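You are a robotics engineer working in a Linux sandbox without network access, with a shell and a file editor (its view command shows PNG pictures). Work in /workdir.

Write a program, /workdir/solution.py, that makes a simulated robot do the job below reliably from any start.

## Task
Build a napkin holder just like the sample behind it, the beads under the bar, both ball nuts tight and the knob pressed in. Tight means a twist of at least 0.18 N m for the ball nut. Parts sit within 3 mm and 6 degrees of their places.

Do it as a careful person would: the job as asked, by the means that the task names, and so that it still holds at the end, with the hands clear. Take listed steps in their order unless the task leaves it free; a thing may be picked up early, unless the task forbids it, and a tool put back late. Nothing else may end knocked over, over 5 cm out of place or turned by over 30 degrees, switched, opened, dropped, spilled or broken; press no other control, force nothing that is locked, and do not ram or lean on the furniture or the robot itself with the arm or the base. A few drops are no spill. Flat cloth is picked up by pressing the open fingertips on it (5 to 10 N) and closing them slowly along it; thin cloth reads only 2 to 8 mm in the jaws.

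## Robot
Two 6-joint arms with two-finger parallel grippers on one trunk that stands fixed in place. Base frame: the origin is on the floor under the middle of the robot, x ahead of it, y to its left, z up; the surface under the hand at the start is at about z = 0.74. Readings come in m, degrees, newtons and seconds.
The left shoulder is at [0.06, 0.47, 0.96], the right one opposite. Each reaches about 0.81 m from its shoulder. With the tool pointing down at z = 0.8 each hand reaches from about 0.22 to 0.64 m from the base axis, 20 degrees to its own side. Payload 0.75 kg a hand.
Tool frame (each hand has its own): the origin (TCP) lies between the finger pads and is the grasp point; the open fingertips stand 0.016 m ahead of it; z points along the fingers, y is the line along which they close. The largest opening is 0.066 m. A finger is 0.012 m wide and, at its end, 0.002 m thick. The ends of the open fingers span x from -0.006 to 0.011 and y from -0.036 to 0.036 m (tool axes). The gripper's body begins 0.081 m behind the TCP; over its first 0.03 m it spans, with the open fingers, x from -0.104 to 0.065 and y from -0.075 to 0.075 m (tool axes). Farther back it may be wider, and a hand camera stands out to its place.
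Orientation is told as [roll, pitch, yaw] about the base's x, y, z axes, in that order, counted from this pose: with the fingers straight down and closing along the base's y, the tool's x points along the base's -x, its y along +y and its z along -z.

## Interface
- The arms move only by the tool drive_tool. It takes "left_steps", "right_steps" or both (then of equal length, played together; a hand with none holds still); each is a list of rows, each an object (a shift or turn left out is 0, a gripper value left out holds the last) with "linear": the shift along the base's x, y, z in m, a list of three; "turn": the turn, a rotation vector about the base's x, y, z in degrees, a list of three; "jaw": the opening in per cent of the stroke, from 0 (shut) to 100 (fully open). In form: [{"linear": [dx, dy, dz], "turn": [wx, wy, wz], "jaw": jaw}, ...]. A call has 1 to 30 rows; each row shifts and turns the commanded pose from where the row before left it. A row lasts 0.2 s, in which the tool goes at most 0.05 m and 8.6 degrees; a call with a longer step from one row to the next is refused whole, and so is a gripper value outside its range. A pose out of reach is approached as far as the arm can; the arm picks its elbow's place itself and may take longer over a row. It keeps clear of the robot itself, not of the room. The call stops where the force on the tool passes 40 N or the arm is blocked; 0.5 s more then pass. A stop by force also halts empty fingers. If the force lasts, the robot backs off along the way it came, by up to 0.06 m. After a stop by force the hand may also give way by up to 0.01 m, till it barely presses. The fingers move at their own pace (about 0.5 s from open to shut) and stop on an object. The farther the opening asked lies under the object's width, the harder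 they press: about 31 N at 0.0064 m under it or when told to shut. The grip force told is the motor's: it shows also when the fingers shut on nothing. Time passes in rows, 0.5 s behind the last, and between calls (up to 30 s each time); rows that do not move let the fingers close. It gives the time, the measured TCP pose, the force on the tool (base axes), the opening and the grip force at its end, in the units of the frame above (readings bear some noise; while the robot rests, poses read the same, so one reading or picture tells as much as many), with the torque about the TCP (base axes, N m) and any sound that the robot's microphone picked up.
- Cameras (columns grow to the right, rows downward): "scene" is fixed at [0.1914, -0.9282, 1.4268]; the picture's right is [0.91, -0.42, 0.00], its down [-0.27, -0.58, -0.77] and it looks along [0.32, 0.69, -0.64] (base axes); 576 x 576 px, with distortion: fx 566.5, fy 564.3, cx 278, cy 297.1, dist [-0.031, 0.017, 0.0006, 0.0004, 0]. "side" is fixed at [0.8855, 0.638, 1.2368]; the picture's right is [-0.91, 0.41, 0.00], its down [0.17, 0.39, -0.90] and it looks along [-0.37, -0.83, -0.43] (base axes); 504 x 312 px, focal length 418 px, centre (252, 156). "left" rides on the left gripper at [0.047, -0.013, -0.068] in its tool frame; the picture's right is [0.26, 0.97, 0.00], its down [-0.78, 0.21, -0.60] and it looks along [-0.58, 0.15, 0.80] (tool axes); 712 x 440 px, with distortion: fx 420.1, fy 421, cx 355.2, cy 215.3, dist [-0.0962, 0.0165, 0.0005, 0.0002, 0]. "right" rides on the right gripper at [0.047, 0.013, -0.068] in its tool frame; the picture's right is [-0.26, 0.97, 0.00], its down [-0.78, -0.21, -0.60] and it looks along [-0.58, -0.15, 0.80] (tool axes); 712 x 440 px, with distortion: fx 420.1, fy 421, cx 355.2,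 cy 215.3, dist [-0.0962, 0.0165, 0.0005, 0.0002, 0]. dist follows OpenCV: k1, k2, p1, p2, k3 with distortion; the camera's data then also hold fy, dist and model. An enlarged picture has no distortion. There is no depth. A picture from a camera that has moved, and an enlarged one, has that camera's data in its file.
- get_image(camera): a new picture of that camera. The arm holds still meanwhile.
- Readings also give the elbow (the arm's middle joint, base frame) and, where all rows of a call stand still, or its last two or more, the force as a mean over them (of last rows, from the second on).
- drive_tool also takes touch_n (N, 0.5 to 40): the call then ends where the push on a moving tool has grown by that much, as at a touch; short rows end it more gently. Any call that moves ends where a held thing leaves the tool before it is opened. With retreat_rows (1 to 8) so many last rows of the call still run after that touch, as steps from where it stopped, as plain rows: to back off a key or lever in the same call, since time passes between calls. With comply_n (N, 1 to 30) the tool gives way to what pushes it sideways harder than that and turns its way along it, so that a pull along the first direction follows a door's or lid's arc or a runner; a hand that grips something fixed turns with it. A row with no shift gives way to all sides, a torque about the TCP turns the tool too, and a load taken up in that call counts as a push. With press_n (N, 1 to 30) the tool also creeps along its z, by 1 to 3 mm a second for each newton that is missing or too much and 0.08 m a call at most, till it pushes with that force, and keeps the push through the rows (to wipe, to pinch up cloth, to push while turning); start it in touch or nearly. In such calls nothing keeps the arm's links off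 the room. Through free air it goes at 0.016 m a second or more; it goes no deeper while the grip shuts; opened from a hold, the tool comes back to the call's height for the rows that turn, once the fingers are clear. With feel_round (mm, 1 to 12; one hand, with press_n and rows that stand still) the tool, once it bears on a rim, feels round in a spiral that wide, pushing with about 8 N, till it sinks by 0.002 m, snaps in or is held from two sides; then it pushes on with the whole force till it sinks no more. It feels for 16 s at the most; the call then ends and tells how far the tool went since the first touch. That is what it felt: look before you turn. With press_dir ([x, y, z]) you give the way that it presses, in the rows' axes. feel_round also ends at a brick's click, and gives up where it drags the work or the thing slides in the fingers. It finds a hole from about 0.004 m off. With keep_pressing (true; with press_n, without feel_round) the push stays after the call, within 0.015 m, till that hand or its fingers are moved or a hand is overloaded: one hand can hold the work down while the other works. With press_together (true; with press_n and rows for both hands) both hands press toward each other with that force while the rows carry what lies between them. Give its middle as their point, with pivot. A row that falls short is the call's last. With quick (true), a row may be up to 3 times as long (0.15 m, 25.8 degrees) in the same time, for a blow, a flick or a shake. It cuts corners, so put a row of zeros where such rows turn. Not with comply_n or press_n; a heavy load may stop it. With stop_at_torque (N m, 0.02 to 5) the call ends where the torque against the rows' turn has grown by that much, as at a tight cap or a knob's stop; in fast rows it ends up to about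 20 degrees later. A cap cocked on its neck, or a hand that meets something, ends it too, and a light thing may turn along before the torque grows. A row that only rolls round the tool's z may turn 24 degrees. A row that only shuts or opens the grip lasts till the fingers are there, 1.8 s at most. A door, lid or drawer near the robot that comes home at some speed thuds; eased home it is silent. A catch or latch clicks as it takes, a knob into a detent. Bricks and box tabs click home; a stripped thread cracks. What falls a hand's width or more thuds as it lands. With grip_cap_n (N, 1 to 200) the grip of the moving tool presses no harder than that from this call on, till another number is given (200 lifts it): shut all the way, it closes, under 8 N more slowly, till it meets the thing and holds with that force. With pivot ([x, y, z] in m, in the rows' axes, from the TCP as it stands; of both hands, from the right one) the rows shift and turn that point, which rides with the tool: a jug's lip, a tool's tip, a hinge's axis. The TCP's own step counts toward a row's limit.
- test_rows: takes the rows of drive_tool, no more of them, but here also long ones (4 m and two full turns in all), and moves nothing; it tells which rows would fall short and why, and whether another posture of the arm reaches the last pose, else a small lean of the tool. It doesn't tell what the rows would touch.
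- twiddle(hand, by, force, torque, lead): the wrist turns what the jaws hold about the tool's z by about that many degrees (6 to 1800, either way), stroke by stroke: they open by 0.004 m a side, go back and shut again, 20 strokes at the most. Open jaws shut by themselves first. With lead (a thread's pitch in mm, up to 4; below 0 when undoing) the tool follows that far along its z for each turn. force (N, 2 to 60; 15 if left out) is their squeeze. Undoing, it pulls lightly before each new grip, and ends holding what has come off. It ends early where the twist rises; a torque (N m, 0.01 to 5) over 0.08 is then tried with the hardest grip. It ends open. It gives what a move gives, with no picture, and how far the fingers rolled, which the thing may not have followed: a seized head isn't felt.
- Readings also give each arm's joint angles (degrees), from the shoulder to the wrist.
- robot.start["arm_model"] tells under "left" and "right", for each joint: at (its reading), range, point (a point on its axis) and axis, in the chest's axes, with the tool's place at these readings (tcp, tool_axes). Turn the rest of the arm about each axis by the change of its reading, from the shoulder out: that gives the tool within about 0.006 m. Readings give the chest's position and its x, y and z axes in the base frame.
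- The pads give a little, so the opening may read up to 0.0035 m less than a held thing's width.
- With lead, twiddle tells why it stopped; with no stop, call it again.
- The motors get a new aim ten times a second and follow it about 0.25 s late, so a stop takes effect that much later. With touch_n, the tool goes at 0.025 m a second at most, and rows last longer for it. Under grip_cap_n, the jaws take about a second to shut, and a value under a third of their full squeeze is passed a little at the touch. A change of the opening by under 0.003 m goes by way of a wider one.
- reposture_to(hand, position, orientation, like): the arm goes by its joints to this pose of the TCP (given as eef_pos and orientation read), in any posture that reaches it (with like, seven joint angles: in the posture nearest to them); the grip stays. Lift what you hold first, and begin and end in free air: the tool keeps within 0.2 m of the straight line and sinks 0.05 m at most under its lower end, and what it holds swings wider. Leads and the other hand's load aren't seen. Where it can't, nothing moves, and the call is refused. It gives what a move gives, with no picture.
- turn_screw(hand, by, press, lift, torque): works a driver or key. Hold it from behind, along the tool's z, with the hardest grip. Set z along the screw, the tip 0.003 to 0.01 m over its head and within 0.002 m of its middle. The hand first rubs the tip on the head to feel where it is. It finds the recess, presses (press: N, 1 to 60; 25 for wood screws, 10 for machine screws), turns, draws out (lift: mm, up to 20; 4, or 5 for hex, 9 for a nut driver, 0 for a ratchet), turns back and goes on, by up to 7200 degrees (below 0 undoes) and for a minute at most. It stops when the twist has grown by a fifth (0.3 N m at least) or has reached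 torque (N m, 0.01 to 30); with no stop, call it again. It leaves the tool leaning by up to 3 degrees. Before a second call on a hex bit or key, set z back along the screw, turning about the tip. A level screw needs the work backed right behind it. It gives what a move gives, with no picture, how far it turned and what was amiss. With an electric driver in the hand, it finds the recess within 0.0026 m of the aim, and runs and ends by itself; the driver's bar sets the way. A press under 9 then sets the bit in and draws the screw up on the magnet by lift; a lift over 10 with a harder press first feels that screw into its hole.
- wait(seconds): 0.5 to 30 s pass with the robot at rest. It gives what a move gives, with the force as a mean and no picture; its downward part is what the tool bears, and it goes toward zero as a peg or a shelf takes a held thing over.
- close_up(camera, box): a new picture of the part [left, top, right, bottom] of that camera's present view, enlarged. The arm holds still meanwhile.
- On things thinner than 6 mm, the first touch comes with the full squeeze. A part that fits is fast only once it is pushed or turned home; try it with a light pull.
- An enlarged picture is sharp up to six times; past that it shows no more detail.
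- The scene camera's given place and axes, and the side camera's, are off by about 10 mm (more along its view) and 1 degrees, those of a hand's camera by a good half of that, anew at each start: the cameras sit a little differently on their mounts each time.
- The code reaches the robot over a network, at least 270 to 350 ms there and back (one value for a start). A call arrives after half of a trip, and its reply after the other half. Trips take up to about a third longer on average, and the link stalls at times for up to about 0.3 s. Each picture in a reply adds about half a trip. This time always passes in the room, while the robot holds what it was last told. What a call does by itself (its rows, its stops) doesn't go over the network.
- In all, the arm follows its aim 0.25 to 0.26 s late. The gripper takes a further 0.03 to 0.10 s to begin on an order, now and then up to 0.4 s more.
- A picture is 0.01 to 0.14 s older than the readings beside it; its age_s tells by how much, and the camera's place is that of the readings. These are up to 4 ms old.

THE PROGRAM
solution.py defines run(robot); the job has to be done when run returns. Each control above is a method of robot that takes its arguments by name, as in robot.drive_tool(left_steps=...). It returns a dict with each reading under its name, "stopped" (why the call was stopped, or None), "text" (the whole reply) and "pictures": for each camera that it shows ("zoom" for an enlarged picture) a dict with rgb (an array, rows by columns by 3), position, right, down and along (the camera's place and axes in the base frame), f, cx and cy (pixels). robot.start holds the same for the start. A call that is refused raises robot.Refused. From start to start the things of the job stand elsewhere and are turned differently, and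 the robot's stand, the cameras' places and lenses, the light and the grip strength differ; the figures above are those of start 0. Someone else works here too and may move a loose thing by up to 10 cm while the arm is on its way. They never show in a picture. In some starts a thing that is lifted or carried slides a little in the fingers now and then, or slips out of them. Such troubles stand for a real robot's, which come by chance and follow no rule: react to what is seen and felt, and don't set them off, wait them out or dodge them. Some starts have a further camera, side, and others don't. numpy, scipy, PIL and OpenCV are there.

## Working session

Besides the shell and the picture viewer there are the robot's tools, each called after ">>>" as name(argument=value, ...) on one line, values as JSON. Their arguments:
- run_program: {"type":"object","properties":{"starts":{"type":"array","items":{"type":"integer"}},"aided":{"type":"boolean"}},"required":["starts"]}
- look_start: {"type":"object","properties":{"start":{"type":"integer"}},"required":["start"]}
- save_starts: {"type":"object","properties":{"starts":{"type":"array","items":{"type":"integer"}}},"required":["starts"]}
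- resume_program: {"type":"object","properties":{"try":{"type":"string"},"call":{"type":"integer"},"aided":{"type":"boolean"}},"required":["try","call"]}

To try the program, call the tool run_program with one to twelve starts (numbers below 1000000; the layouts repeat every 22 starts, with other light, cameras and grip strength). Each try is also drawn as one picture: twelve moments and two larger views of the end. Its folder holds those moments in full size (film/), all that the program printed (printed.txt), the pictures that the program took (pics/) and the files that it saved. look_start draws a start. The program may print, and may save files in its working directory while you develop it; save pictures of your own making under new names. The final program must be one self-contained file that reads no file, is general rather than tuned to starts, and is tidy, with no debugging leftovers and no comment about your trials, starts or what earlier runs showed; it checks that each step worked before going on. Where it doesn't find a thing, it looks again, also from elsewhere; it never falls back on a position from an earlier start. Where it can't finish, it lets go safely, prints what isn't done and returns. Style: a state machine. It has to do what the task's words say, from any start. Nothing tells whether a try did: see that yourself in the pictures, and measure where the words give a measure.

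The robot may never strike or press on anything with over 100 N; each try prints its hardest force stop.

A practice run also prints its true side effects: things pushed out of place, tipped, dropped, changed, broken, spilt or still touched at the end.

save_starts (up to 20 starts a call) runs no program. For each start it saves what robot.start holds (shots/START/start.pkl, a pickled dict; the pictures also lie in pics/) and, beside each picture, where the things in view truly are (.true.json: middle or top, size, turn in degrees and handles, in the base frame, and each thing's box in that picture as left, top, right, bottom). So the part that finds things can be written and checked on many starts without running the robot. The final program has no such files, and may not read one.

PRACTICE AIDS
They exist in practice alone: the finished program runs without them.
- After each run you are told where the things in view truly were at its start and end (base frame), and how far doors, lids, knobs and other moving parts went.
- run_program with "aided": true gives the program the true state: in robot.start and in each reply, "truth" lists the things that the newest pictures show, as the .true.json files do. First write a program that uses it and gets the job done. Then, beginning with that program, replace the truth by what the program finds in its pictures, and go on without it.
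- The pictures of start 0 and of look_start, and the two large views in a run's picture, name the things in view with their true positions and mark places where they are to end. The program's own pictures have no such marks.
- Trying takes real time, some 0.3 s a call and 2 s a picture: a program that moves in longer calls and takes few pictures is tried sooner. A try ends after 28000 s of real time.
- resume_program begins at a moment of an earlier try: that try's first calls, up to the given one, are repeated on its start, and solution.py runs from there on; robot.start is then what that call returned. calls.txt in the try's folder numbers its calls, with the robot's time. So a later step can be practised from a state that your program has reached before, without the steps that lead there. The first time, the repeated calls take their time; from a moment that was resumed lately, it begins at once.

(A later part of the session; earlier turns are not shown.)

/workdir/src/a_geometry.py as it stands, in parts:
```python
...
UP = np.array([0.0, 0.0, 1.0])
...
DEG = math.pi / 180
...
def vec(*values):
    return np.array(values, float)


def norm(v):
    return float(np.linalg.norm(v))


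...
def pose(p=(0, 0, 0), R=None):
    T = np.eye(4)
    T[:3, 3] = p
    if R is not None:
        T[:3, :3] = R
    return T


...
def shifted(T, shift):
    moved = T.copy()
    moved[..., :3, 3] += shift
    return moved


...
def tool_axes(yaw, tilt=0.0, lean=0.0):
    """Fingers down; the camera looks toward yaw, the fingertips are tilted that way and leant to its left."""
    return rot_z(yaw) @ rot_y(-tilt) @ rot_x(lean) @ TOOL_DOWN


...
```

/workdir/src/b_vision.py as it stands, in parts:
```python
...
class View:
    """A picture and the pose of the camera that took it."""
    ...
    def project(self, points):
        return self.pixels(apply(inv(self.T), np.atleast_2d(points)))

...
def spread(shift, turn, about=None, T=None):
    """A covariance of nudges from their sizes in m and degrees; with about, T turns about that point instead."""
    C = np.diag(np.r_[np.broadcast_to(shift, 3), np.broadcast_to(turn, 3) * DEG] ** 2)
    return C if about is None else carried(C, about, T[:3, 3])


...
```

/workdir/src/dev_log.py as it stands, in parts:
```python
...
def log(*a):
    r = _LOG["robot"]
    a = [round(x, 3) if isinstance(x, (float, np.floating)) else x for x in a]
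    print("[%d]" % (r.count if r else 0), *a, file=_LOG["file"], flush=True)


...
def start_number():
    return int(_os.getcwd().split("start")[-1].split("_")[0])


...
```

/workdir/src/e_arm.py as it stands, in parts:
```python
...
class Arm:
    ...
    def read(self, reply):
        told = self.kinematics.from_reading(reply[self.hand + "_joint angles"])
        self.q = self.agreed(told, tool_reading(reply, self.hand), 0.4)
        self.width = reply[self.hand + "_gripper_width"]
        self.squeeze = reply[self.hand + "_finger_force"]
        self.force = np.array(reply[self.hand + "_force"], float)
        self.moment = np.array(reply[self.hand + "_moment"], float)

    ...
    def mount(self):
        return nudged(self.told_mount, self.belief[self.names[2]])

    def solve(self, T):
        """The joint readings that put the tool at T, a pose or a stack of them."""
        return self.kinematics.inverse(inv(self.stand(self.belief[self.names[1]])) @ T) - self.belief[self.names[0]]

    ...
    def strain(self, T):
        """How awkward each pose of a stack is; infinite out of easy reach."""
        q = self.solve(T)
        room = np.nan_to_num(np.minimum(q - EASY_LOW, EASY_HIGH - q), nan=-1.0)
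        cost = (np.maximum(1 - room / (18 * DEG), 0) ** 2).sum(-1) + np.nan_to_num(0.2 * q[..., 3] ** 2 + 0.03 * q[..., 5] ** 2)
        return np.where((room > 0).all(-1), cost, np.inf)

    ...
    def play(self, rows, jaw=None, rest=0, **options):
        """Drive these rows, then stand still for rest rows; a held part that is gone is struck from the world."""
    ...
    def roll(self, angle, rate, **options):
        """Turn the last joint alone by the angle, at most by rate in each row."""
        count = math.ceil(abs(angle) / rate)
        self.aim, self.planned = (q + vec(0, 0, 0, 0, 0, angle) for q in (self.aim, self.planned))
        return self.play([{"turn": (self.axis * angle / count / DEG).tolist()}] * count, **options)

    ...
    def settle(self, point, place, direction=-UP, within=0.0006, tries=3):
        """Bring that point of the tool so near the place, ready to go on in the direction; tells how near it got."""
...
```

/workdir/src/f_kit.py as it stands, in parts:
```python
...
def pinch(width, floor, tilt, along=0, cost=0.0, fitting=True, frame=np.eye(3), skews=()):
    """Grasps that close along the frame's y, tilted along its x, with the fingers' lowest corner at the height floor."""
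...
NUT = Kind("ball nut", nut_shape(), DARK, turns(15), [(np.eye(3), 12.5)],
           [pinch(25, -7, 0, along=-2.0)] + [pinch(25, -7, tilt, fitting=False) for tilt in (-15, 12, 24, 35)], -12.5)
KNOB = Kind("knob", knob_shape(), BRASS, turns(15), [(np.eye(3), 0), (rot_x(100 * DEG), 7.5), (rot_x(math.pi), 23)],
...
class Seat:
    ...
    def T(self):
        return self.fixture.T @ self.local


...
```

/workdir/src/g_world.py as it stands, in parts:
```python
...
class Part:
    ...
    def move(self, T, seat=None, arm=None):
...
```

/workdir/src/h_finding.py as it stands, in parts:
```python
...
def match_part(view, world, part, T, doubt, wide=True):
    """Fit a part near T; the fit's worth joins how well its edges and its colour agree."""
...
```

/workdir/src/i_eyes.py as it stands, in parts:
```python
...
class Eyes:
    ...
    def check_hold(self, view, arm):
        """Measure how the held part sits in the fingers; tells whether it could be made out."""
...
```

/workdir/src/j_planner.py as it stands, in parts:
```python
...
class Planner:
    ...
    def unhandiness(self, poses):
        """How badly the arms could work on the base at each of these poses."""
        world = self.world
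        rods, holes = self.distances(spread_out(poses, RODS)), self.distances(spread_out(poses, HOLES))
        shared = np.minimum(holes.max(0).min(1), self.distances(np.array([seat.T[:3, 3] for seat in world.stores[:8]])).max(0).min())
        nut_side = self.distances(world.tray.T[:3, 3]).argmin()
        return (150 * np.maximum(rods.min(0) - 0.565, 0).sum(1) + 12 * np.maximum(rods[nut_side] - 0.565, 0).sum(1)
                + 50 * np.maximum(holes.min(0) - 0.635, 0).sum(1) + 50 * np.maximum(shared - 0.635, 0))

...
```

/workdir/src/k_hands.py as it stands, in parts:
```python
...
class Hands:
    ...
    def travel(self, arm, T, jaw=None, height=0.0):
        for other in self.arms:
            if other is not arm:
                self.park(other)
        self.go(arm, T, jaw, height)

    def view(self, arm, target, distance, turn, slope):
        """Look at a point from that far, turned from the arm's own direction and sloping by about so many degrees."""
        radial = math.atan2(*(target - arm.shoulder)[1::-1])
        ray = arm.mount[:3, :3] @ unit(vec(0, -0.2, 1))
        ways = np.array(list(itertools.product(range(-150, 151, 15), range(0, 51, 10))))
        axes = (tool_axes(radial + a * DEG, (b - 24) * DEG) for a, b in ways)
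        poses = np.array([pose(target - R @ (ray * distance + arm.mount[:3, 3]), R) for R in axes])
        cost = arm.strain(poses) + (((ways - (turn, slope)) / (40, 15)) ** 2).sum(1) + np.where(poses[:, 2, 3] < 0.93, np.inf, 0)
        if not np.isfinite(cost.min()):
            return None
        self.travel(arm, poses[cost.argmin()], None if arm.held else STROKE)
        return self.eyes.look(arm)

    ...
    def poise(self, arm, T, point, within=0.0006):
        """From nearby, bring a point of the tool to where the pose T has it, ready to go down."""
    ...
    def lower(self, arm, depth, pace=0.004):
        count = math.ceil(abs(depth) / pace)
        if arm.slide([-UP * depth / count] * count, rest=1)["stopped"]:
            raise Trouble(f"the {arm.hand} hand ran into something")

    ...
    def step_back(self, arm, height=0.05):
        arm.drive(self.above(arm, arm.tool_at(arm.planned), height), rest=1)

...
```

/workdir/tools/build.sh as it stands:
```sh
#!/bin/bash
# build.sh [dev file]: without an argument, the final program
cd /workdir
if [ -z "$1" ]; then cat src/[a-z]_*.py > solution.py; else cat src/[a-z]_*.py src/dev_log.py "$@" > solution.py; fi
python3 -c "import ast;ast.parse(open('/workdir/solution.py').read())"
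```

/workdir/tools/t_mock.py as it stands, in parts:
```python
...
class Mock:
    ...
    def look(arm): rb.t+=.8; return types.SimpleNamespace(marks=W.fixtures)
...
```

```bash
cd /workdir; python3 - <<'E'
p='src/j_planner.py'; s=open(p).read()
s=s.replace("rods.min(0) - 0.565","rods.min(0) - 0.558").replace("rods[nut_side] - 0.565","rods[nut_side] - 0.558")
open(p,'w').write(s)
p='src/k_hands.py'; s=open(p).read()
a=s.index("        ways = np.array(list(itertools.product(range(-150"); b=s.index("        if not np.isfinite(cost.min())")
s=s[:a]+'''        ways = np.array(list(itertools.product(range(-150, 151, 15), range(0, 51, 10), distance + vec(0, 0.04, 0.08))))
        axes = (tool_axes(radial + a * DEG, (b - 24) * DEG) for a, b, _ in ways)
        poses = np.array([pose(target - R @ (ray * way[2] + arm.mount[:3, 3]), R) for R, way in zip(axes, ways)])
        cost = arm.strain(poses) + (((ways - (turn, slope, distance)) / (40, 15, 0.04)) ** 2).sum(1)
        cost[poses[:, 2, 3] < 0.93] = np.inf
'''+s[b:]
open(p,'w').write(s)
p='src/f_kit.py'; s=open(p).read()
s=s.replace("pinch(25, -7, 0, along=-2.0)","pinch(25, -7, 0, along=-3.1)")
open(p,'w').write(s)
E
cat > exp/d1.py <<'E'
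def zoom(job, cam, p, half):
    if cam not in job.robot.start["pictures"]: return
    v = View(job.robot.start["pictures"][cam]); u = v.project(p)[0]; h = half * v.f[0] / norm(p - v.T[:3, 3]); w = h * v.width / v.height
    try: job.robot.close_up(camera=cam, box=[int(b) for b in (max(0, u[0] - w), max(0, u[1] - h), min(v.width, u[0] + w), min(v.height, u[1] + h))])
    except job.robot.Refused as e: log(e)


def screw_test(job, arm, seat):
    self = job.hands; part = arm.held; entry = seat.entries[0]
    poses = np.array([pose(seat.T[:3, 3] + UP * entry, tool_axes(a * DEG)) for a in range(0, 360, 2)])
    R = poses[np.nanargmin(np.abs(arm.solve(poses)[:, 5] + 162 * DEG)), :3, :3]
    def tool(h): return pose(seat.T[:3, 3] + UP * h - R @ part.local[:3, 3], R)
    def rep(tag, r=None): log(tag, (arm.T[:3, 3] + arm.T[:3, :3] @ L[:3, 3] - seat.T[:3, 3]) * 1e3, "F", arm.force, "M", arm.moment * 100, "w %.1f" % (arm.width * 1e3), "q6 %.0f" % (arm.q[5] / DEG), (r or {}).get("stopped") or "")
    def see(tag):
        view = job.eyes.look(arm); keep = part.local.copy(); job.eyes.check_hold(view, arm)
        log(tag, "seen", (part.T - seat.T)[:3, 3] * 1e3, "local", part.local[:3, 3] * 1e3); part.local[:3, :3] = keep[:3, :3]
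        zoom(job, "side", seat.T[:3, 3] + UP * 0.005, 0.03)
    self.travel(arm, tool(entry + 0.004), height=0.018); see("hover")
    self.poise(arm, tool(entry + 0.004), part.local[:3, 3]); see("poised")
    arm.settle(part.local[:3, 3], seat.T[:3, 3] + UP * (entry + 0.004), within=0.0005); L = part.local.copy(); rep("settled")
    for k in range(3):
        self.lower(arm, 0.003, 0.003); rep("down")
    see("touch")
    for k in range(4):
        rep("roll", arm.roll(81 * DEG, 14 * DEG, rest=1))
    see("rolled")
    for k in range(3):
        self.lower(arm, -0.004, 0.002); rep("up"); see("pull")
    self.lower(arm, 0.009, 0.003); rep("down"); see("back")
    for stroke in range(16):
        arm.held = None
        arm.play([], 0.031); rep("open")
        arm.roll(-162 * DEG - arm.q[5], 23.5 * DEG); rep("back")
        view = job.eyes.look(arm); part.arm = None; part.local = shifted(seat.T, UP * max(entry - 0.001 * stroke, 0))
        fit = match_part(view, job.world, part, part.local, spread((0.0004, 0.0004, 0.003), 0.1)); log("nut", fit.support, fit.count, (fit.T - seat.T)[:3, 3] * 1e3)
        h = (arm.T[:3, 3] + arm.T[:3, :3] @ L[:3, 3] - fit.T[:3, 3])[2]
        if fit.support > 0.6 and h > -0.0005: self.lower(arm, h + 0.001)
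        arm.play([], 0.0); rep("shut")
        if arm.width < 0.015: break
        r = arm.roll(324 * DEG, 20 * DEG, stop_at_torque=0.22); rep("roll", r); log([l for l in r["text"].split("\n") if not l.startswith(("left_", "right_", "chest", "time"))])
        if stroke % 3 == 0: zoom(job, "side", seat.T[:3, 3] + UP * 0.005, 0.03)
        if r["stopped"]: break
    arm.play([], 0.04); part.move(seat.T, seat); arm.planned = arm.q; self.step_back(arm); job.eyes.look(arm); zoom(job, "side", seat.T[:3, 3] + UP * 0.005, 0.03)
    job.world.stages = []


def dev_start(job):
    nut_only = start_number() in (28, 6)
    def first():
        job.world.stages = [st for st in job.world.stages if (st[0].kind is NUT) == nut_only]
        return job.choose
    stock = job.take_stock
    def take_stock():
        stock()
        job.take_stock = stock
        return first
    job.take_stock = take_stock
    def screw():
        screw_test(job, job.arm, job.seat)
        return job.finish
    job.screw = screw
    return job.survey
E
tools/build.sh exp/d1.py; ls shots/6/pics
```

```text
000_left.json
000_left.png
000_left.true.json
000_right.json
000_right.png
000_right.true.json
000_scene.json
000_scene.png
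000_scene.true.json
000_side.json
000_side.png
000_side.true.json
```

>>> run_program(starts=[28,18,21,13])

```text
start 28: the program ran to its end; ended at 282 s after 145 calls; force stops 0; side effects: none; picture: runs/015_start28/film.png
truly, at the start (base frame, m): holder base middle [0.406, -0.067, 0.796], turned 84.0 degrees; teal bead middle [0.288, 0.305, 0.762], turned -123.0 degrees; teal bead middle [0.306, 0.263, 0.762], turned -90.0 degrees; teal weight bar middle [0.476, -0.314, 0.762], turned -89.0 degrees; name plate middle [0.521, 0.234, 0.774], turned -90.0 degrees; dark spindle middle [0.451, 0.318, 0.786], turned -90.0 degrees; dark spindle middle [0.451, 0.15, 0.786], turned -90.0 degrees; dark spindle middle [0.381, 0.263, 0.786], turned -90.0 degrees; dark spindle middle [0.381, 0.207, 0.786], turned -90.0 degrees; pale spindle middle [0.451, 0.262, 0.786], turned -90.0 degrees; pale spindle middle [0.451, 0.206, 0.786], turned -90.0 degrees; pale spindle middle [0.381, 0.319, 0.786], turned -90.0 degrees; pale spindle middle [0.381, 0.151, 0.786], turned -90.0 degrees; top rail middle [0.561, -0.343, 0.755], turned -55.0 degrees; top rail middle [0.349, -0.385, 0.762], turned 74.0 degrees; brass collar middle [0.538, -0.001, 0.744], turned -146.0 degrees
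truly, at the end (base frame, m): holder base middle [0.427, -0.071, 0.796], turned 61.0 degrees; teal bead middle [0.288, 0.305, 0.762], turned -123.0 degrees; teal bead middle [0.306, 0.263, 0.762], turned -90.0 degrees; teal weight bar middle [0.476, -0.314, 0.762], turned -89.0 degrees; name plate middle [0.521, 0.234, 0.774], turned -90.0 degrees; dark spindle middle [0.451, 0.318, 0.786], turned -90.0 degrees; dark spindle middle [0.451, 0.15, 0.786], turned -90.0 degrees; dark spindle middle [0.381, 0.263, 0.786], turned -90.0 degrees; dark spindle middle [0.381, 0.207, 0.786], turned -90.0 degrees; pale spindle middle [0.451, 0.262, 0.786], turned -90.0 degrees; pale spindle middle [0.451, 0.206, 0.786], turned -90.0 degrees; pale spindle middle [0.381, 0.319, 0.786], turned -90.0 degrees; pale spindle middle [0.381, 0.151, 0.786], turned -90.0 degrees; top rail middle [0.561, -0.343, 0.755], turned -55.0 degrees; top rail middle [0.349, -0.385, 0.762], turned 74.0 degrees; brass collar middle [0.247, -0.073, 0.744], turned -122.0 degrees

start 18: the program ran to its end; ended at 315 s after 162 calls; force stops 0; side effects: none; picture: runs/015_start18/film.png
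truly, at the start (base frame, m): holder base middle [0.38, -0.099, 0.796], turned 5.0 degrees; teal bead middle [0.265, 0.253, 0.762], turned -78.0 degrees; teal bead middle [0.283, 0.194, 0.762], turned -90.0 degrees; teal weight bar middle [0.653, -0.444, 0.757], turned -78.0 degrees; name plate middle [0.497, 0.165, 0.774], turned -90.0 degrees; dark spindle middle [0.428, 0.249, 0.786], turned -90.0 degrees; dark spindle middle [0.427, 0.081, 0.786], turned -90.0 degrees; dark spindle middle [0.358, 0.194, 0.786], turned -90.0 degrees; dark spindle middle [0.357, 0.138, 0.786], turned -90.0 degrees; pale spindle middle [0.428, 0.193, 0.786], turned -90.0 degrees; pale spindle middle [0.427, 0.137, 0.786], turned -90.0 degrees; pale spindle middle [0.358, 0.25, 0.786], turned -90.0 degrees; pale spindle middle [0.357, 0.082, 0.786], turned -90.0 degrees; top rail middle [0.541, -0.394, 0.762], turned 88.0 degrees; top rail middle [0.456, -0.428, 0.762], turned 63.0 degrees; brass collar middle [0.547, 0.258, 0.744], turned 145.0 degrees
truly, at the end (base frame, m): holder base middle [0.377, -0.096, 0.796], turned 1.0 degrees; teal bead middle [0.265, 0.255, 0.762], turned -79.0 degrees; teal bead middle [0.297, -0.098, 0.766], turned 140.0 degrees; teal weight bar middle [0.653, -0.444, 0.757], turned -78.0 degrees; name plate middle [0.497, 0.165, 0.774], turned -91.0 degrees; dark spindle middle [0.428, 0.25, 0.786], turned -91.0 degrees; dark spindle middle [0.426, 0.082, 0.786], turned -91.0 degrees; dark spindle middle [0.357, 0.195, 0.786], turned -91.0 degrees; dark spindle middle [0.356, 0.139, 0.786], turned -91.0 degrees; pale spindle middle [0.427, 0.194, 0.786], turned -91.0 degrees; pale spindle middle [0.426, 0.138, 0.786], turned -91.0 degrees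; pale spindle middle [0.358, 0.251, 0.786], turned -91.0 degrees; pale spindle middle [0.356, 0.083, 0.786], turned -91.0 degrees; top rail middle [0.541, -0.394, 0.762], turned 88.0 degrees; top rail middle [0.456, -0.428, 0.762], turned 63.0 degrees; brass collar middle [0.547, 0.258, 0.744], turned 145.0 degrees
the fingers did not get down beside the bead
the bead does not go in
the fingers did not get down beside the bead
a bead is not where it was

start 21: the program ran to its end; ended at 517 s after 270 calls; force stops 0; side effects: nh bead1 is still touched; picture: runs/015_start21/film.png
truly, at the start (base frame, m): holder base middle [0.429, -0.132, 0.796], turned 9.0 degrees; teal bead middle [0.307, 0.201, 0.762], turned -89.0 degrees; teal bead middle [0.309, 0.145, 0.762], turned -89.0 degrees; teal weight bar middle [0.555, -0.436, 0.76], turned 146.0 degrees; name plate middle [0.524, 0.122, 0.774], turned -89.0 degrees; dark spindle middle [0.452, 0.204, 0.786], turned -89.0 degrees; dark spindle middle [0.456, 0.036, 0.786], turned -89.0 degrees; dark spindle middle [0.383, 0.147, 0.786], turned -89.0 degrees; dark spindle middle [0.385, 0.091, 0.786], turned -89.0 degrees; pale spindle middle [0.453, 0.148, 0.786], turned -89.0 degrees; pale spindle middle [0.455, 0.092, 0.786], turned -89.0 degrees; pale spindle middle [0.382, 0.203, 0.786], turned -89.0 degrees; pale spindle middle [0.386, 0.035, 0.786], turned -89.0 degrees; top rail middle [0.434, -0.43, 0.762], turned -87.0 degrees; top rail middle [0.393, -0.579, 0.758], turned 87.0 degrees; brass collar middle [0.294, -0.196, 0.744], turned 146.0 degrees
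truly, at the end (base frame, m): holder base middle [0.422, -0.128, 0.796], turned 4.0 degrees; teal bead middle [0.307, 0.202, 0.762], turned -89.0 degrees; teal bead middle [0.342, -0.134, 0.856], turned 148.0 degrees; teal weight bar middle [0.555, -0.436, 0.76], turned 146.0 degrees; name plate middle [0.524, 0.122, 0.774], turned -89.0 degrees; dark spindle middle [0.452, 0.205, 0.786], turned -89.0 degrees; dark spindle middle [0.455, 0.037, 0.786], turned -89.0 degrees; dark spindle middle [0.383, 0.148, 0.786], turned -89.0 degrees; dark spindle middle [0.384, 0.092, 0.786], turned -89.0 degrees; pale spindle middle [0.453, 0.149, 0.786], turned -89.0 degrees; pale spindle middle [0.454, 0.093, 0.786], turned -89.0 degrees; pale spindle middle [0.382, 0.204, 0.786], turned -89.0 degrees; pale spindle middle [0.385, 0.036, 0.786], turned -89.0 degrees; top rail middle [0.434, -0.43, 0.762], turned -87.0 degrees; top rail middle [0.393, -0.579, 0.758], turned 87.0 degrees; brass collar middle [0.294, -0.196, 0.744], turned 146.0 degrees
the fingers did not get down beside the bead
the bead does not go in
the bead does not go in
the bead does not go in

start 13: the program ran to its end; ended at 171 s after 105 calls; force stops 0; side effects: none; picture: runs/015_start13/film.png
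truly, at the start (base frame, m): holder base middle [0.556, -0.032, 0.796], turned -174.0 degrees; teal bead middle [0.414, 0.318, 0.762], turned 101.0 degrees; teal bead middle [0.405, 0.247, 0.762], turned -95.0 degrees; teal weight bar middle [0.639, -0.322, 0.762], turned -32.0 degrees; name plate middle [0.617, 0.201, 0.774], turned -95.0 degrees; dark spindle middle [0.554, 0.291, 0.786], turned -95.0 degrees; dark spindle middle [0.54, 0.123, 0.786], turned -95.0 degrees; dark spindle middle [0.48, 0.241, 0.786], turned -95.0 degrees; dark spindle middle [0.475, 0.185, 0.786], turned -95.0 degrees; pale spindle middle [0.549, 0.235, 0.786], turned -95.0 degrees; pale spindle middle [0.545, 0.179, 0.786], turned -95.0 degrees; pale spindle middle [0.484, 0.296, 0.786], turned -95.0 degrees; pale spindle middle [0.47, 0.129, 0.786], turned -95.0 degrees; top rail middle [0.473, -0.241, 0.762], turned 91.0 degrees; top rail middle [0.432, -0.462, 0.762], turned -7.0 degrees; brass collar middle [0.325, 0.123, 0.744], turned 19.0 degrees
truly, at the end (base frame, m): holder base middle [0.493, -0.052, 0.796], turned -166.0 degrees; teal bead middle [0.414, 0.318, 0.762], turned 101.0 degrees; teal bead middle [0.405, 0.247, 0.762], turned -95.0 degrees; teal weight bar middle [0.639, -0.322, 0.762], turned -32.0 degrees; name plate middle [0.617, 0.201, 0.774], turned -95.0 degrees; dark spindle middle [0.554, 0.291, 0.786], turned -95.0 degrees; dark spindle middle [0.54, 0.123, 0.786], turned -95.0 degrees; dark spindle middle [0.48, 0.241, 0.786], turned -95.0 degrees; dark spindle middle [0.475, 0.185, 0.786], turned -95.0 degrees; pale spindle middle [0.549, 0.235, 0.786], turned -95.0 degrees; pale spindle middle [0.545, 0.179, 0.786], turned -95.0 degrees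; pale spindle middle [0.484, 0.296, 0.786], turned -95.0 degrees; pale spindle middle [0.47, 0.129, 0.786], turned -95.0 degrees; top rail middle [0.473, -0.241, 0.762], turned 91.0 degrees; top rail middle [0.432, -0.462, 0.762], turned -7.0 degrees; brass collar middle [0.325, 0.123, 0.744], turned 19.0 degrees
the base is not where it was
the base is not where it was
the base is not where it was
the base is not where it was
```

```bash
cd /workdir; cut -c1-170 runs/015_start18/out.txt | head -150
```

```text
[0] STATE survey t=0 cpu=1
[0] mount left 0.978 322
[0] go left [0.26 0.57 1.05] room 276 1 1
[1] mount right 0.89 332
[1] go right [ 0.26 -0.57  1.05] room 240 1 1
[3] STATE calibrate t=9 cpu=5
[3] go right [ 0.43 -0.38  1.01] room 242 1 1
[5] look right base 0.88/103/1 tray 0.92/155/2
[5] go right [ 0.29 -0.15  1.04] room 205 1 1
[7] look right base 0.91/494/2 rack 0.72/234/2 tray 0.90/96/1
[7] go right [ 0.4  -0.17  0.99] room 196 1 1
[9] look right base 0.89/560/1 rack 0.94/164/1
[9] go right [ 0.27 -0.05  0.97] room 106 1 1
[11] look right base 0.96/514/2 tray 0.88/124/3
[11] go right [ 0.26 -0.57  1.05] room 103 1 1
[12] go left [0.33 0.17 1.  ] room 228 1 1
[14] look left base 0.97/199/7 rack 0.77/298/6
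[14] go left [0.28 0.01 1.01] room 223 1 1
[16] look left base 0.95/499/2 rack 0.71/149/1 tray 0.94/204/5
[16] go left [0.38 0.01 0.96] room 184 1 1
[18] look left base 0.99/496/3 tray 0.98/140/1
[18] go left [ 0.24 -0.09  0.94] room 164 1 1
[20] look left base 0.98/539/2
[20] STATE take_stock t=52 cpu=7
[20] go left [0.26 0.57 1.05] room 87 1 1
[31] stored pale spindle 0.81 0.17
[31] stored dark spindle 0.83 -1.09
[31] stored dark spindle 0.83 -1.16
[31] stored pale spindle 0.81 0.15
[31] stored dark spindle 0.86 -0.81
[31] stored pale spindle 0.79 0.15
[31] stored pale spindle 0.83 0.15
[31] stored dark spindle 0.81 -0.83
[31] stored name plate 0.90 0.15
[31] search bar (np.float64(0.98), array([ 652.56, -441.03,  756.4 ]), array([0.13, 0.18, 0.97]))
[31] search rail (np.float64(0.97), array([ 455.96, -424.99,  761.67]), array([ 0., -0.,  1.]))
[31] search rail (np.float64(0.87), array([ 540.84, -390.93,  761.45]), array([ 0., -0.,  1.]))
[31] search knob (np.float64(1.0), array([ 385.8 , -386.11,  755.9 ]), array([ 0., -0.,  1.]))
[31] search ball nut (np.float64(1.0), array([ 397.79, -332.5 ,  768.47]), array([-0., -0.,  1.]))
[31] search ball nut (np.float64(1.0), array([ 372.76, -454.43,  768.46]), array([-0., -0.,  1.]))
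[31] search bead (np.float64(0.86), array([281.76, 193.94, 762.07]), array([-0.,  0.,  1.]))
[31] search bead (np.float64(0.82), array([264.07, 251.99, 762.05]), array([-0.,  0.,  1.]))
[31] search collar (np.float64(0.99), array([314.05,  37.29, 744.  ]), array([-0.,  0.,  1.]))
[31] search collar (np.float64(0.91), array([545.35, 257.18, 743.93]), array([-0.,  0.,  1.]))
[31] STATE first t=60 cpu=13
[31] STATE choose t=60 cpu=13
[31] MOVE bead left 1.0/1.7 True [0.26 0.25 0.76] [ 0.3  -0.11  0.76]
[31] STATE pick t=60 cpu=13
[31] go left [0.26 0.25 0.78] room 40 1 1
[33] look left
[33] refind bead 0.69 0.70/108 [-1.07  0.12  0.07 -0.73 -1.53 -0.12]
[33]   other 0.83 0.67 0.67/106 [-1.55 -0.05  0.63 -0.06 -0.2  -1.7 ]
[38] poise [ 0.3   1.14  0.75 -0.01  0.15  0.03]
[39] down [ 0.96  1.03 16.35 -0.   -0.01  0.17] [ 0.3 -0.7  2. ]
[39] TROUBLE the fingers did not get down beside the bead
[39] STATE recover t=89 cpu=14
[39] STATE take_stock t=89 cpu=14
[39] go left [0.26 0.57 1.05] room 31 2 1
[50] STATE choose t=94 cpu=15
[50] MOVE bead left 1.3/2.1 True [0.28 0.19 0.76] [ 0.3  -0.11  0.76]
[50] STATE pick t=94 cpu=15
[50] go left [0.28 0.19 0.78] room 20 1 1
[52] look left
[52] refind bead 0.64 0.65/112 [-1.48  0.25  0.08  0.3  -1.31 -0.08]
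[52]   other 0.80 0.64 0.64/111 [-1.68  0.11  0.3   0.09 -0.13 -1.83]
[54] poise [ 0.28 -0.53  2.04 -0.16 -0.09 -0.06]
[55] down [ 0.5   0.64  1.19 -0.04 -0.2   0.15] [ 0.8 -0.7  1.5]
[56] grip 16.9 33.5 [ 0.54  1.26  0.54  0.04 -0.22  0.3 ] [-0.5  0.3  4. ]
[57] STATE carry t=114 cpu=15
[57] go left [ 0.3  -0.11  0.87] room 15 4 1
[59] look left base 0.97/413/1
[59] hold bead [(0.85, 84)] [ 0.14  0.06  0.32 -0.36 -2.    0.15]
[63] poise [-0.61 -0.8   1.55  0.54  0.2  -0.6 ]
[64] look left base 0.97/396/0
[64] hold bead [(0.85, 83)] [ 0.02  0.03 -0.12 -0.17 -0.69  0.07]
[67] aimed [-0.28  1.26 -0.41  0.12 -0.07 -0.56]
[68] probe [-0.13  0.42 -2.05 -0.24 -0.15 -0.51] [ 0.1 -2.6  1.8]
[72] poise [ 0.06  0.03  0.45  0.31  0.15 -0.24]
[73] look left loosened base 0.99/373/1
[73] hold bead [(0.85, 84)] [ 0.12  0.04 -0.1  -0.27  0.6   0.11]
[76] aimed [1.   0.13 4.89 1.54 0.28 1.1 ]
[77] probe [ 1.75 -1.02  1.98  0.94  0.06  1.19] [ 1.  -2.5  2.4]
[82] poise [-1.54  1.71 -5.92  0.75  0.21  0.1 ]
[82] aimed [-2.03  2.49 -1.92  0.75  0.21  0.1 ]
[83] probe [-1.72  2.01 -2.2   0.57  0.14  0.16] [ 0.  -1.1  1.4]
[88] poise [ 0.32 -0.08 -1.02  0.41 -0.17 -0.06]
[88] aimed [-0.19 -0.99  2.98  0.41 -0.17 -0.06]
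[89] probe [ 0.4  -1.99 -0.53 -0.1  -0.41 -0.  ] [-0.8 -1.1  6.5]
[94] poise [-0.37 -0.67  2.03  0.49  0.11 -0.2 ]
[94] aimed [ 0.65 -0.71  6.03  0.49  0.11 -0.2 ]
[95] probe [ 1.25 -1.23  0.67 -0.05 -0.15 -0.11] [ 0.2 -1.9  1.3]
[99] poise [ 0.34  0.15 -1.83  0.13 -0.07  0.07]
[99] aimed [-1.17  0.12  2.17  0.13 -0.07  0.07]
[100] probe [-0.56 -0.84 -0.91 -0.38 -0.32  0.13] [ 0.7 -3.   5.6]
[102] poise [-0.04 -0.41 -0.92  0.06 -0.16 -0.26]
[102] aimed [ 0.71 -1.7   3.08  0.06 -0.16 -0.26]
[103] probe [ 1.91 -2.37 -1.22 -0.42 -0.32 -0.15] [-0.1  0.1  4. ]
[107] poise [ 0.31  0.24 -1.47  0.03 -0.02  0.1 ]
[107] aimed [ 1.03  1.55  2.53  0.03 -0.02  0.1 ]
[108] probe [ 1.5   0.87 -0.82 -0.43 -0.24  0.16] [-0.8 -0.5  5.7]
[113] poise [-0.96  0.15 -0.38  0.45  0.26 -0.23]
[113] aimed [-1.13 -2.08  3.62  0.45  0.26 -0.23]
[114] probe [ 0.05 -2.71 -1.27  0.08  0.11 -0.13] [ 0.4 -1.1  4.5]
[119] poise [-0.31  1.2  -3.74  0.34  0.04 -0.07]
[119] aimed [ 1.69  2.09  0.26  0.34  0.04 -0.07]
[120] probe [ 2.53  0.57 -0.59 -0.24 -0.22 -0.03] [ 0.6 -2.2  6.3]
[125] poise [-0.44  0.19  0.21  0.57  0.02  0.04]
[125] aimed [-2.25  1.38  4.21  0.57  0.02  0.04]
[126] probe [-1.51  0.15 -0.48 -0.02 -0.3   0.14] [0.3 0.2 4.3]
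[127] TROUBLE the bead does not go in
[127] STATE recover t=257 cpu=16
[127] STATE choose t=257 cpu=16
[127] MOVE bead left 0.0/0.8 True [ 0.29 -0.1   0.86] [ 0.3  -0.1   0.76]
[127] STATE carry t=257 cpu=16
[127] go left [ 0.3  -0.1   0.88] room 22 2 1
[129] look left loosened base 0.96/422/1
[129] hold bead [(0.83, 84)] [-0.15  0.03  0.3  -0.1  -0.03  0.04]
[131] poise [ 0.39  0.32 -0.13  0.77  0.06 -0.2 ]
[132] look left base 0.99/367/2
[132] hold bead [(0.84, 85)] [ 0.08  0.04 -0.05 -0.17  0.24  0.07]
[135] aimed [-0.75  0.15  2.82  1.37 -0.12 -0.29]
[136] probe [-0.26 -0.41 -4.6   1.11 -0.27 -0.17] [ 0.2 -0.4  1.4]
[137] in [ 0.37  0.36  1.69  1.   -0.58  0.54] [ 0.5 -2.3  2.1]
[138] STATE check t=278 cpu=16
[140] look left base 0.97/234/5 tray 0.96/81/7
[140] refind bead 0.66 0.67/104 [ 0.36 -0.07 -1.97 -1.51 -0.45  0.08]
[140] CHECK bead -0.3
[140] STATE choose t=279 cpu=16
[140] MOVE bead left 2.8/4.7 True [0.26 0.25 0.76] [ 0.46 -0.09  0.76]
[140] STATE pick t=279 cpu=16
[140] go left [0.26 0.25 0.77] room 31 4 4
[143] look left
[143] refind bead 0.85 1.00/18 [-1.28  2.04  0.22  0.26 -0.33  0.02]
[148] poise [-0.17  0.9  -0.6   0.3   0.11  0.04]
[149] down [-0.08  1.18 20.19  0.39  0.15 -0.08] [-0.6  0.4  1.9]
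[149] TROUBLE the fingers did not get down beside the bead
[149] STATE recover t=299 cpu=17
[149] STATE take_stock t=299 cpu=17
[149] go left [0.26 0.57 1.05] room 34 2 1
[160] STATE choose t=304 cpu=17
[160] MOVE bead left 3.3/5.2 True [0.26 0.25 0.76] [ 0.46 -0.09  0.76]
[160] STATE pick t=304 cpu=17
[160] go left [0.26 0.25 0.78] room 40 1 1
[162] look left
[162] refind bead 0.00 0.00/0 [0. 0. 0. 0. 0. 0.]
[162] TROUBLE a bead is not where it was
```

```bash
cd /workdir; grep -v "search\|stored" runs/015_start28/out.txt | cut -c1-190 | sed -n '20,140p'
```

```text
[16] go left [0.41 0.04 0.97] room 131 1 1
[18] look left base 0.94/510/3 tray 0.94/218/2
[18] go left [ 0.3  -0.03  0.97] room 102 1 1
[20] look left base 0.96/531/1 rack 0.83/91/2
[20] STATE take_stock t=52 cpu=7
[20] go left [0.26 0.57 1.05] room 183 1 1
[34] STATE first t=58 cpu=13
[34] STATE choose t=58 cpu=13
[34] STATE shift_base t=58 cpu=14
[34] PULLS [np.int64(1), np.int64(1)] [-19.     4.65   0.     0.     0.     7.24]
[34] STATE pick t=58 cpu=15
[34] go right [ 0.29 -0.01  0.76] room 17 1 2
[36] look right
[36] refind collar 0.92 0.92/108 [-0.1   0.04 -0.49  0.56 -0.41 -0.03]
[41] poise [ 0.7  -1.01 -0.93 -0.42  0.35 -0.18]
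[42] down [-0.08 -0.97 -0.09 -0.55  0.44 -0.09] [-1.1 -3.2  1.5]
[43] grip 14.2 23.3 [ 0.76  0.85  0.1  -0.1   0.21 -0.12] [0.7 1.  0.9]
[44] STATE carry t=95 cpu=15
[44] go right [ 0.25 -0.07  0.76] room 15 1 1
[46] look right
[46] hold collar [(0.91, 73)] [-1.72 -0.18  1.59 -0.02  0.31 -0.01]
[47] poise [-0.63  0.23  1.23  0.17 -0.35  0.31]
[48] down [-1.32 -0.09  1.82  0.11 -0.25  0.37] [ 0.3 -0.7  2.1]
[50] STATE choose t=105 cpu=15
[50] STATE shift_base t=105 cpu=16
[50] PULLS [np.int64(1), np.int64(1), np.int64(1), np.int64(1)] [-36.23  -4.31   0.     0.     0.    13.9 ]
[50] go right [ 0.26 -0.57  1.05] room 16 1 1
[51] go left [0.41 0.01 0.8 ] room 31 1 1
[53] look left base 0.97/331/3
[54] poise [ 0.42  1.36 -1.51  0.21  0.17  0.21]
[58] go left [0.3  0.01 0.95] room 23 3 1
[61] look left base 0.94/532/3 tray 0.95/139/6
[61] base [5.76 2.63 0.   0.   0.   2.67]
[61] STATE choose t=131 cpu=17
[61] MOVE ball nut right 0.0/0.0 True [ 0.27 -0.25  0.77] [ 0.39 -0.15  0.85]
[61] STATE pick t=131 cpu=17
[61] go left [0.26 0.57 1.05] room 103 1 1
[62] go right [ 0.27 -0.25  0.78] room 31 1 1
[64] look right base 0.97/163/3
[64] refind ball nut 0.94 1.00/64 [-6.98 -3.64 -0.11 -0.01 -0.    0.07]
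[66] poise [-0.35 -0.39 -0.08 -0.13 -0.08  0.34]
[67] down [-0.8  -0.29 -0.14 -0.15  0.04  0.28] [0.1 0.5 2.7]
[68] grip 23.3 24.2 [-1.56  0.2  -0.43  0.02  0.16 -0.04] [0.6 0.9 1.7]
[69] STATE carry t=152 cpu=17
[69] STATE screw t=152 cpu=17
[69] go right [ 0.39 -0.15  0.88] room 20 4 1
[71] look right base 0.98/176/2
[71] hold ball nut [(0.86, 44)] [ 0.55  0.2  -0.25  0.05 -0.23 -0.04]
[71] hover seen [ 0.89  2.46 37.05] local [-0.44  0.2   8.32]
[75] poise [ 0.18 -0.47  0.04 -0.05  0.24  0.16]
[76] look right base 0.96/131/2
[76] hold ball nut [(0.9, 44)] [ 0.16  0.08 -0.24  0.02 -0.11 -0.01]
[76] poised seen [ 0.51 -0.61 16.83] local [-0.28  0.27  8.08]
[79] settled [-0.09 -0.01 16.81] F [1.3 0.6 1.4] M [-7.  4.  6.] w 23.3 q6 -162 
[80] down [ 0.21  0.37 15.03] F [0.6 1.1 2.1] M [-5.  2.  7.] w 23.3 q6 -162 
[81] down [ 0.53  0.22 12.39] F [2.9 0.4 5. ] M [-6.  3.  0.] w 23.3 q6 -162 
[82] down [ 0.32 -0.01  8.58] F [ 1.9 -1.1  1.6] M [0. 2. 2.] w 23.3 q6 -162 
[83] look right base 0.98/122/1
[83] hold ball nut [(0.88, 44)] [ 0.02 -0.04 -0.02 -0.01 -0.01  0.01]
[83] touch seen [0.45 0.41 8.64] local [-0.26  0.23  8.06]
[85] roll [-0.25 -1.06  6.91] F [-0.3 -1.4  3.3] M [  2. -15.  10.] w 23.3 q6 -81 
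[86] roll [-1.02 -0.87  6.67] F [ 0.2 -0.5  7.4] M [-11.   1.   8.] w 23.3 q6 -0 
[87] roll [-0.76  0.56  6.63] F [2.6 2.  5.7] M [2. 6. 6.] w 23.3 q6 81 
[88] roll [-0.61 -0.49  6.48] F [1.7 1.1 4.7] M [ 0. -3. 10.] w 23.3 q6 162 
[89] look right base 0.99/107/6
[89] hold ball nut [(0.89, 44)] [ 0.14  0.18 -0.33  0.05 -0.12 -0.03]
[89] rolled seen [0.65 0.58 6.88] local [-0.11  0.41  7.73]
[91] up [-0.93 -0.37  6.81] F [-0.6 -1.7 -1. ] M [  8. -11.   9.] w 23.3 q6 162 
[92] look right base 0.98/111/11
[92] hold ball nut [(0.94, 43)] [ 0.03  0.05 -0.02  0.02 -0.22 -0.01]
[92] pull seen [0.48 0.47 7.03] local [-0.09  0.46  7.71]
[94] up [-1.95 -1.13  6.39] F [-2.1 -2.9 -4.1] M [  4. -14.   5.] w 23.3 q6 162 
[95] look right base 0.97/113/23
[95] hold ball nut [(0.96, 43)] [ 0.04  0.    0.02  0.04 -0.57  0.  ]
[95] pull seen [0.16 0.18 6.92] local [-0.05  0.47  7.73]
[97] up [-0.64 -0.41  6.74] F [-0.5 -1.  -4.3] M [  6. -13.   4.] w 23.3 q6 162 
[98] look right base 0.97/113/13
[98] hold ball nut [(0.98, 42)] [-0.04 -0.    0.09  0.02 -0.78  0.  ]
[98] pull seen [0.5  0.6  7.15] local [-0.09  0.47  7.82]
[100] down [2.83 2.3  7.38] F [ 0.7 -0.7  0.5] M [ 0. 21.  4.] w 23.3 q6 162 
[101] look right base 0.98/116/10 tray 1.00/71/3
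[101] hold ball nut [(0.95, 43)] [ 0.04 -0.02 -0.06  0.   -0.34  0.  ]
[101] back seen [1.83 1.91 7.58] local [-0.05  0.44  7.75]
[103] open [1.37 3.22 6.65] F [1.3 0.5 0.2] M [-6. -1.  1.] w 31.3 q6 162 
[104] back [1.81 2.37 6.57] F [0.9 0.2 0.9] M [-2.  4. -5.] w 31.3 q6 -161 
[105] look right base 0.97/122/6
[105] nut 0.926 65 [3.33 0.74 6.12]
[107] shut [1.37 0.78 6.2 ] F [-1.5 -1.  -0.2] M [-3. -7. -6.] w 24.0 q6 -162 
[108] roll [1.87 1.44 5.03] F [-0.9 -0.8  0.1] M [ 8. -7.  6.] w 24.0 q6 161 
[108] ["right joints allow a turn about the tool's z of: [10.0, -330.0]"]
[110] open [1.56 1.7  5.03] F [-0.5  0.2 -0.1] M [-2. -5.  0.] w 31.0 q6 162 
[111] back [-0.04  0.49  5.08] F [-1.6 -2.   0.5] M [ 6.  2. -2.] w 31.0 q6 -161 
[112] look right base 0.87/133/16
[112] nut 0.934 59 [2.18 0.67 5.27]
[114] shut [-0.27 -0.84  4.88] F [-2.9 -2.7  1. ] M [-2.  7. -6.] w 23.8 q6 -161 
[115] roll [ 0.29 -1.57  4.08] F [-0.8 -2.6  0.1] M [1. 0. 7.] w 23.7 q6 162 
[115] ["right joints allow a turn about the tool's z of: [10.0, -330.0]"]
[116] open [ 0.34 -1.08  4.36] F [-0.4 -0.4 -0.3] M [0. 4. 0.] w 30.6 q6 163 
[117] back [-0.63 -0.9   3.92] F [-0.4 -1.1  1. ] M [-3.  6. -1.] w 30.6 q6 -161 
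[118] look right base 0.92/126/2
[118] nut 0.932 58 [1.25 0.33 4.39]
[120] shut [-0.21 -0.26  3.94] F [ 0.2 -1.2  0.3] M [-7. -5. -7.] w 23.5 q6 -162 
[121] roll [ 0.39 -1.28  3.75] F [-2.2 -3.1 -0.1] M [ 9. -4.  9.] w 23.5 q6 161 
[121] ["right joints allow a turn about the tool's z of: [10.0, -330.0]"]
[122] open [ 0.62 -1.5   3.67] F [0.9 0.2 0.4] M [-1.  7.  5.] w 31.0 q6 161 
[123] back [-1.   -1.84  3.23] F [-3.3 -3.   0.6] M [ 0.  4. -5.] w 31.0 q6 -161 
[124] look right base 0.93/114/2
[124] nut 0.935 60 [ 1.35 -0.02  3.66]
[126] shut [-0.76 -0.86  3.49] F [-2.  -3.3  0.8] M [-2.  3. -4.] w 23.7 q6 -162 
[127] roll [ 0.66 -0.98  2.92] F [-0.9 -2.2  0.1] M [-2.  8.  7.] w 23.9 q6 161 
[127] ["right joints allow a turn about the tool's z of: [10.0, -330.0]"]
[129] open [ 0.88 -1.2   2.92] F [-1.  -0.7  1. ] M [-3.  6.  3.] w 31.6 q6 162 
[130] back [-0.51  0.2   2.88] F [-0.1  1.1  0. ] M [-4.  4. -7.] w 31.6 q6 -161 
[131] look right base 0.94/118/1
[131] nut 0.942 63 [1.83 0.36 3.  ]
[133] shut [ 0.24 -0.67  2.29] F [ 0.2 -0.6  2.6] M [-2. 11.  1.] w 23.3 q6 -162 
[134] roll [ 0.75 -1.1   2.01] F [-1.6 -2.5 -0.4] M [  7. -11.  10.] w 23.3 q6 161 
[134] ["right joints allow a turn about the tool's z of: [10.0, -330.0]"]
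[135] open [ 1.16 -1.09  1.97] F [ 0.5 -0.8 -0.3] M [-3.  6.  2.] w 31.0 q6 162 
[136] back [-0.72 -0.87  2.45] F [-2.2 -2.2  1.4] M [-6.  3.  1.] w 31.0 q6 -161 
[137] look right base 0.95/117/1
```

```bash
cd /workdir; grep -v "search\|stored\|look\|allow" runs/015_start28/out.txt | cut -c1-230 | sed -n '/^\[134\]/,$p'; grep -v "search\|stored" runs/015_start13/out.txt | cut -c1-170 | sed -n '24,70p'; ls runs/015_start28/pics | grep zoom.png
```

```text
[134] roll [ 0.75 -1.1   2.01] F [-1.6 -2.5 -0.4] M [  7. -11.  10.] w 23.3 q6 161 
[135] open [ 1.16 -1.09  1.97] F [ 0.5 -0.8 -0.3] M [-3.  6.  2.] w 31.0 q6 162 
[136] back [-0.72 -0.87  2.45] F [-2.2 -2.2  1.4] M [-6.  3.  1.] w 31.0 q6 -161 
[137] nut 0.906 63 [1.59 0.19 2.04]
[139] shut [ 1.14 -0.23  1.86] F [ 0.7 -0.5  3.8] M [-6.  6. -4.] w 23.6 q6 -162 
[140]   ! right stopped in row 16 (right hand): the torque grew by the amount asked; the commanded pose is now the measured one {'stopped in row 16 (right hand)': 'the torque grew by the amount asked; the commanded pose is now the
[140] roll [-2.21  3.46  0.98] F [0.5 0.3 0.7] M [  1.   4. -12.] w 23.9 q6 129 stopped in row 16 (right hand): the torque grew by the amount asked; the commanded pose is now the measured one
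[144] STATE finish t=276 cpu=20
[144] go right [ 0.26 -0.57  1.05] room 31 1 1
[20] STATE take_stock t=51 cpu=8
[20] go left [0.26 0.57 1.05] room 178 1 1
[35] STATE first t=57 cpu=15
[35] STATE choose t=57 cpu=15
[35] STATE shift_base t=57 cpu=16
[35] PULLS [np.int64(1), np.int64(1), np.int64(1), np.int64(1), np.int64(1), np.int64(1), np.int64(0), np.int64(0), np.int64(0), np.int64(0), np.int64(0), np.int64(0), np
[35] go right [ 0.47 -0.04  0.8 ] room 29 1 1
[37] look right base 0.97/350/3
[41] poise [ 1.77  1.98  1.93 -0.4   0.44 -0.03]
[45] go right [ 0.43 -0.08  0.96] room 31 3 1
[48] look right base 0.93/459/2 rack 0.77/203/4
[48] base [76.18 64.36  0.    0.    0.   16.94]
[48] STATE choose t=100 cpu=17
[48] STATE shift_base t=100 cpu=18
[48] PULLS [np.int64(0), np.int64(0), np.int64(0), np.int64(0), np.int64(0), np.int64(0), np.int64(0), np.int64(0)] [-74.82 -61.32   0.     0.     0.   -17.98]
[48] go right [ 0.56 -0.04  0.8 ] room 32 1 1
[50] look right rack 0.93/149/2
[50] TROUBLE the base is not where it was
[50] STATE recover t=104 cpu=19
[50] STATE take_stock t=104 cpu=19
[50] go right [ 0.26 -0.57  1.05] room 21 1 1
[66] STATE choose t=110 cpu=20
[66] STATE shift_base t=110 cpu=20
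[66] PULLS [np.int64(0), np.int64(0), np.int64(0), np.int64(0), np.int64(0), np.int64(0), np.int64(0), np.int64(0), np.int64(0)] [-73.49 -61.29   0.     0.     0.   -17.1
[66] go right [ 0.56 -0.04  0.8 ] room 22 1 1
[68] look right rack 0.94/145/2
[68] TROUBLE the base is not where it was
[68] STATE recover t=126 cpu=21
[68] STATE take_stock t=126 cpu=21
[68] go right [ 0.26 -0.57  1.05] room 24 1 1
[84] STATE choose t=132 cpu=22
[84] STATE shift_base t=132 cpu=23
[84] PULLS [np.int64(0), np.int64(0), np.int64(0), np.int64(0), np.int64(0), np.int64(0), np.int64(0), np.int64(0), np.int64(0)] [-73.49 -61.29   0.     0.     0.   -17.1
[84] go right [ 0.56 -0.04  0.8 ] room 22 1 1
[86] look right rack 0.93/147/2
[86] TROUBLE the base is not where it was
[86] STATE recover t=148 cpu=24
[86] STATE take_stock t=148 cpu=24
[86] go right [ 0.26 -0.57  1.05] room 24 1 1
[103] STATE choose t=154 cpu=25
[103] STATE shift_base t=154 cpu=25
[103] PULLS [np.int64(0), np.int64(0), np.int64(0), np.int64(0), np.int64(0), np.int64(0), np.int64(0), np.int64(0), np.int64(0)] [-73.49 -61.29   0.     0.     0.   -17.
[103] go right [ 0.56 -0.04  0.8 ] room 22 1 1
[105] look right rack 0.93/148/1
[105] TROUBLE the base is not where it was
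031_zoom.png
032_zoom.png
033_zoom.png
034_zoom.png
035_zoom.png
036_zoom.png
037_zoom.png
038_zoom.png
039_zoom.png
041_zoom.png
042_zoom.png
043_zoom.png
092_zoom.png
097_zoom.png
106_zoom.png
113_zoom.png
116_zoom.png
119_zoom.png
122_zoom.png
126_zoom.png
134_zoom.png
156_zoom.png
174_zoom.png
```

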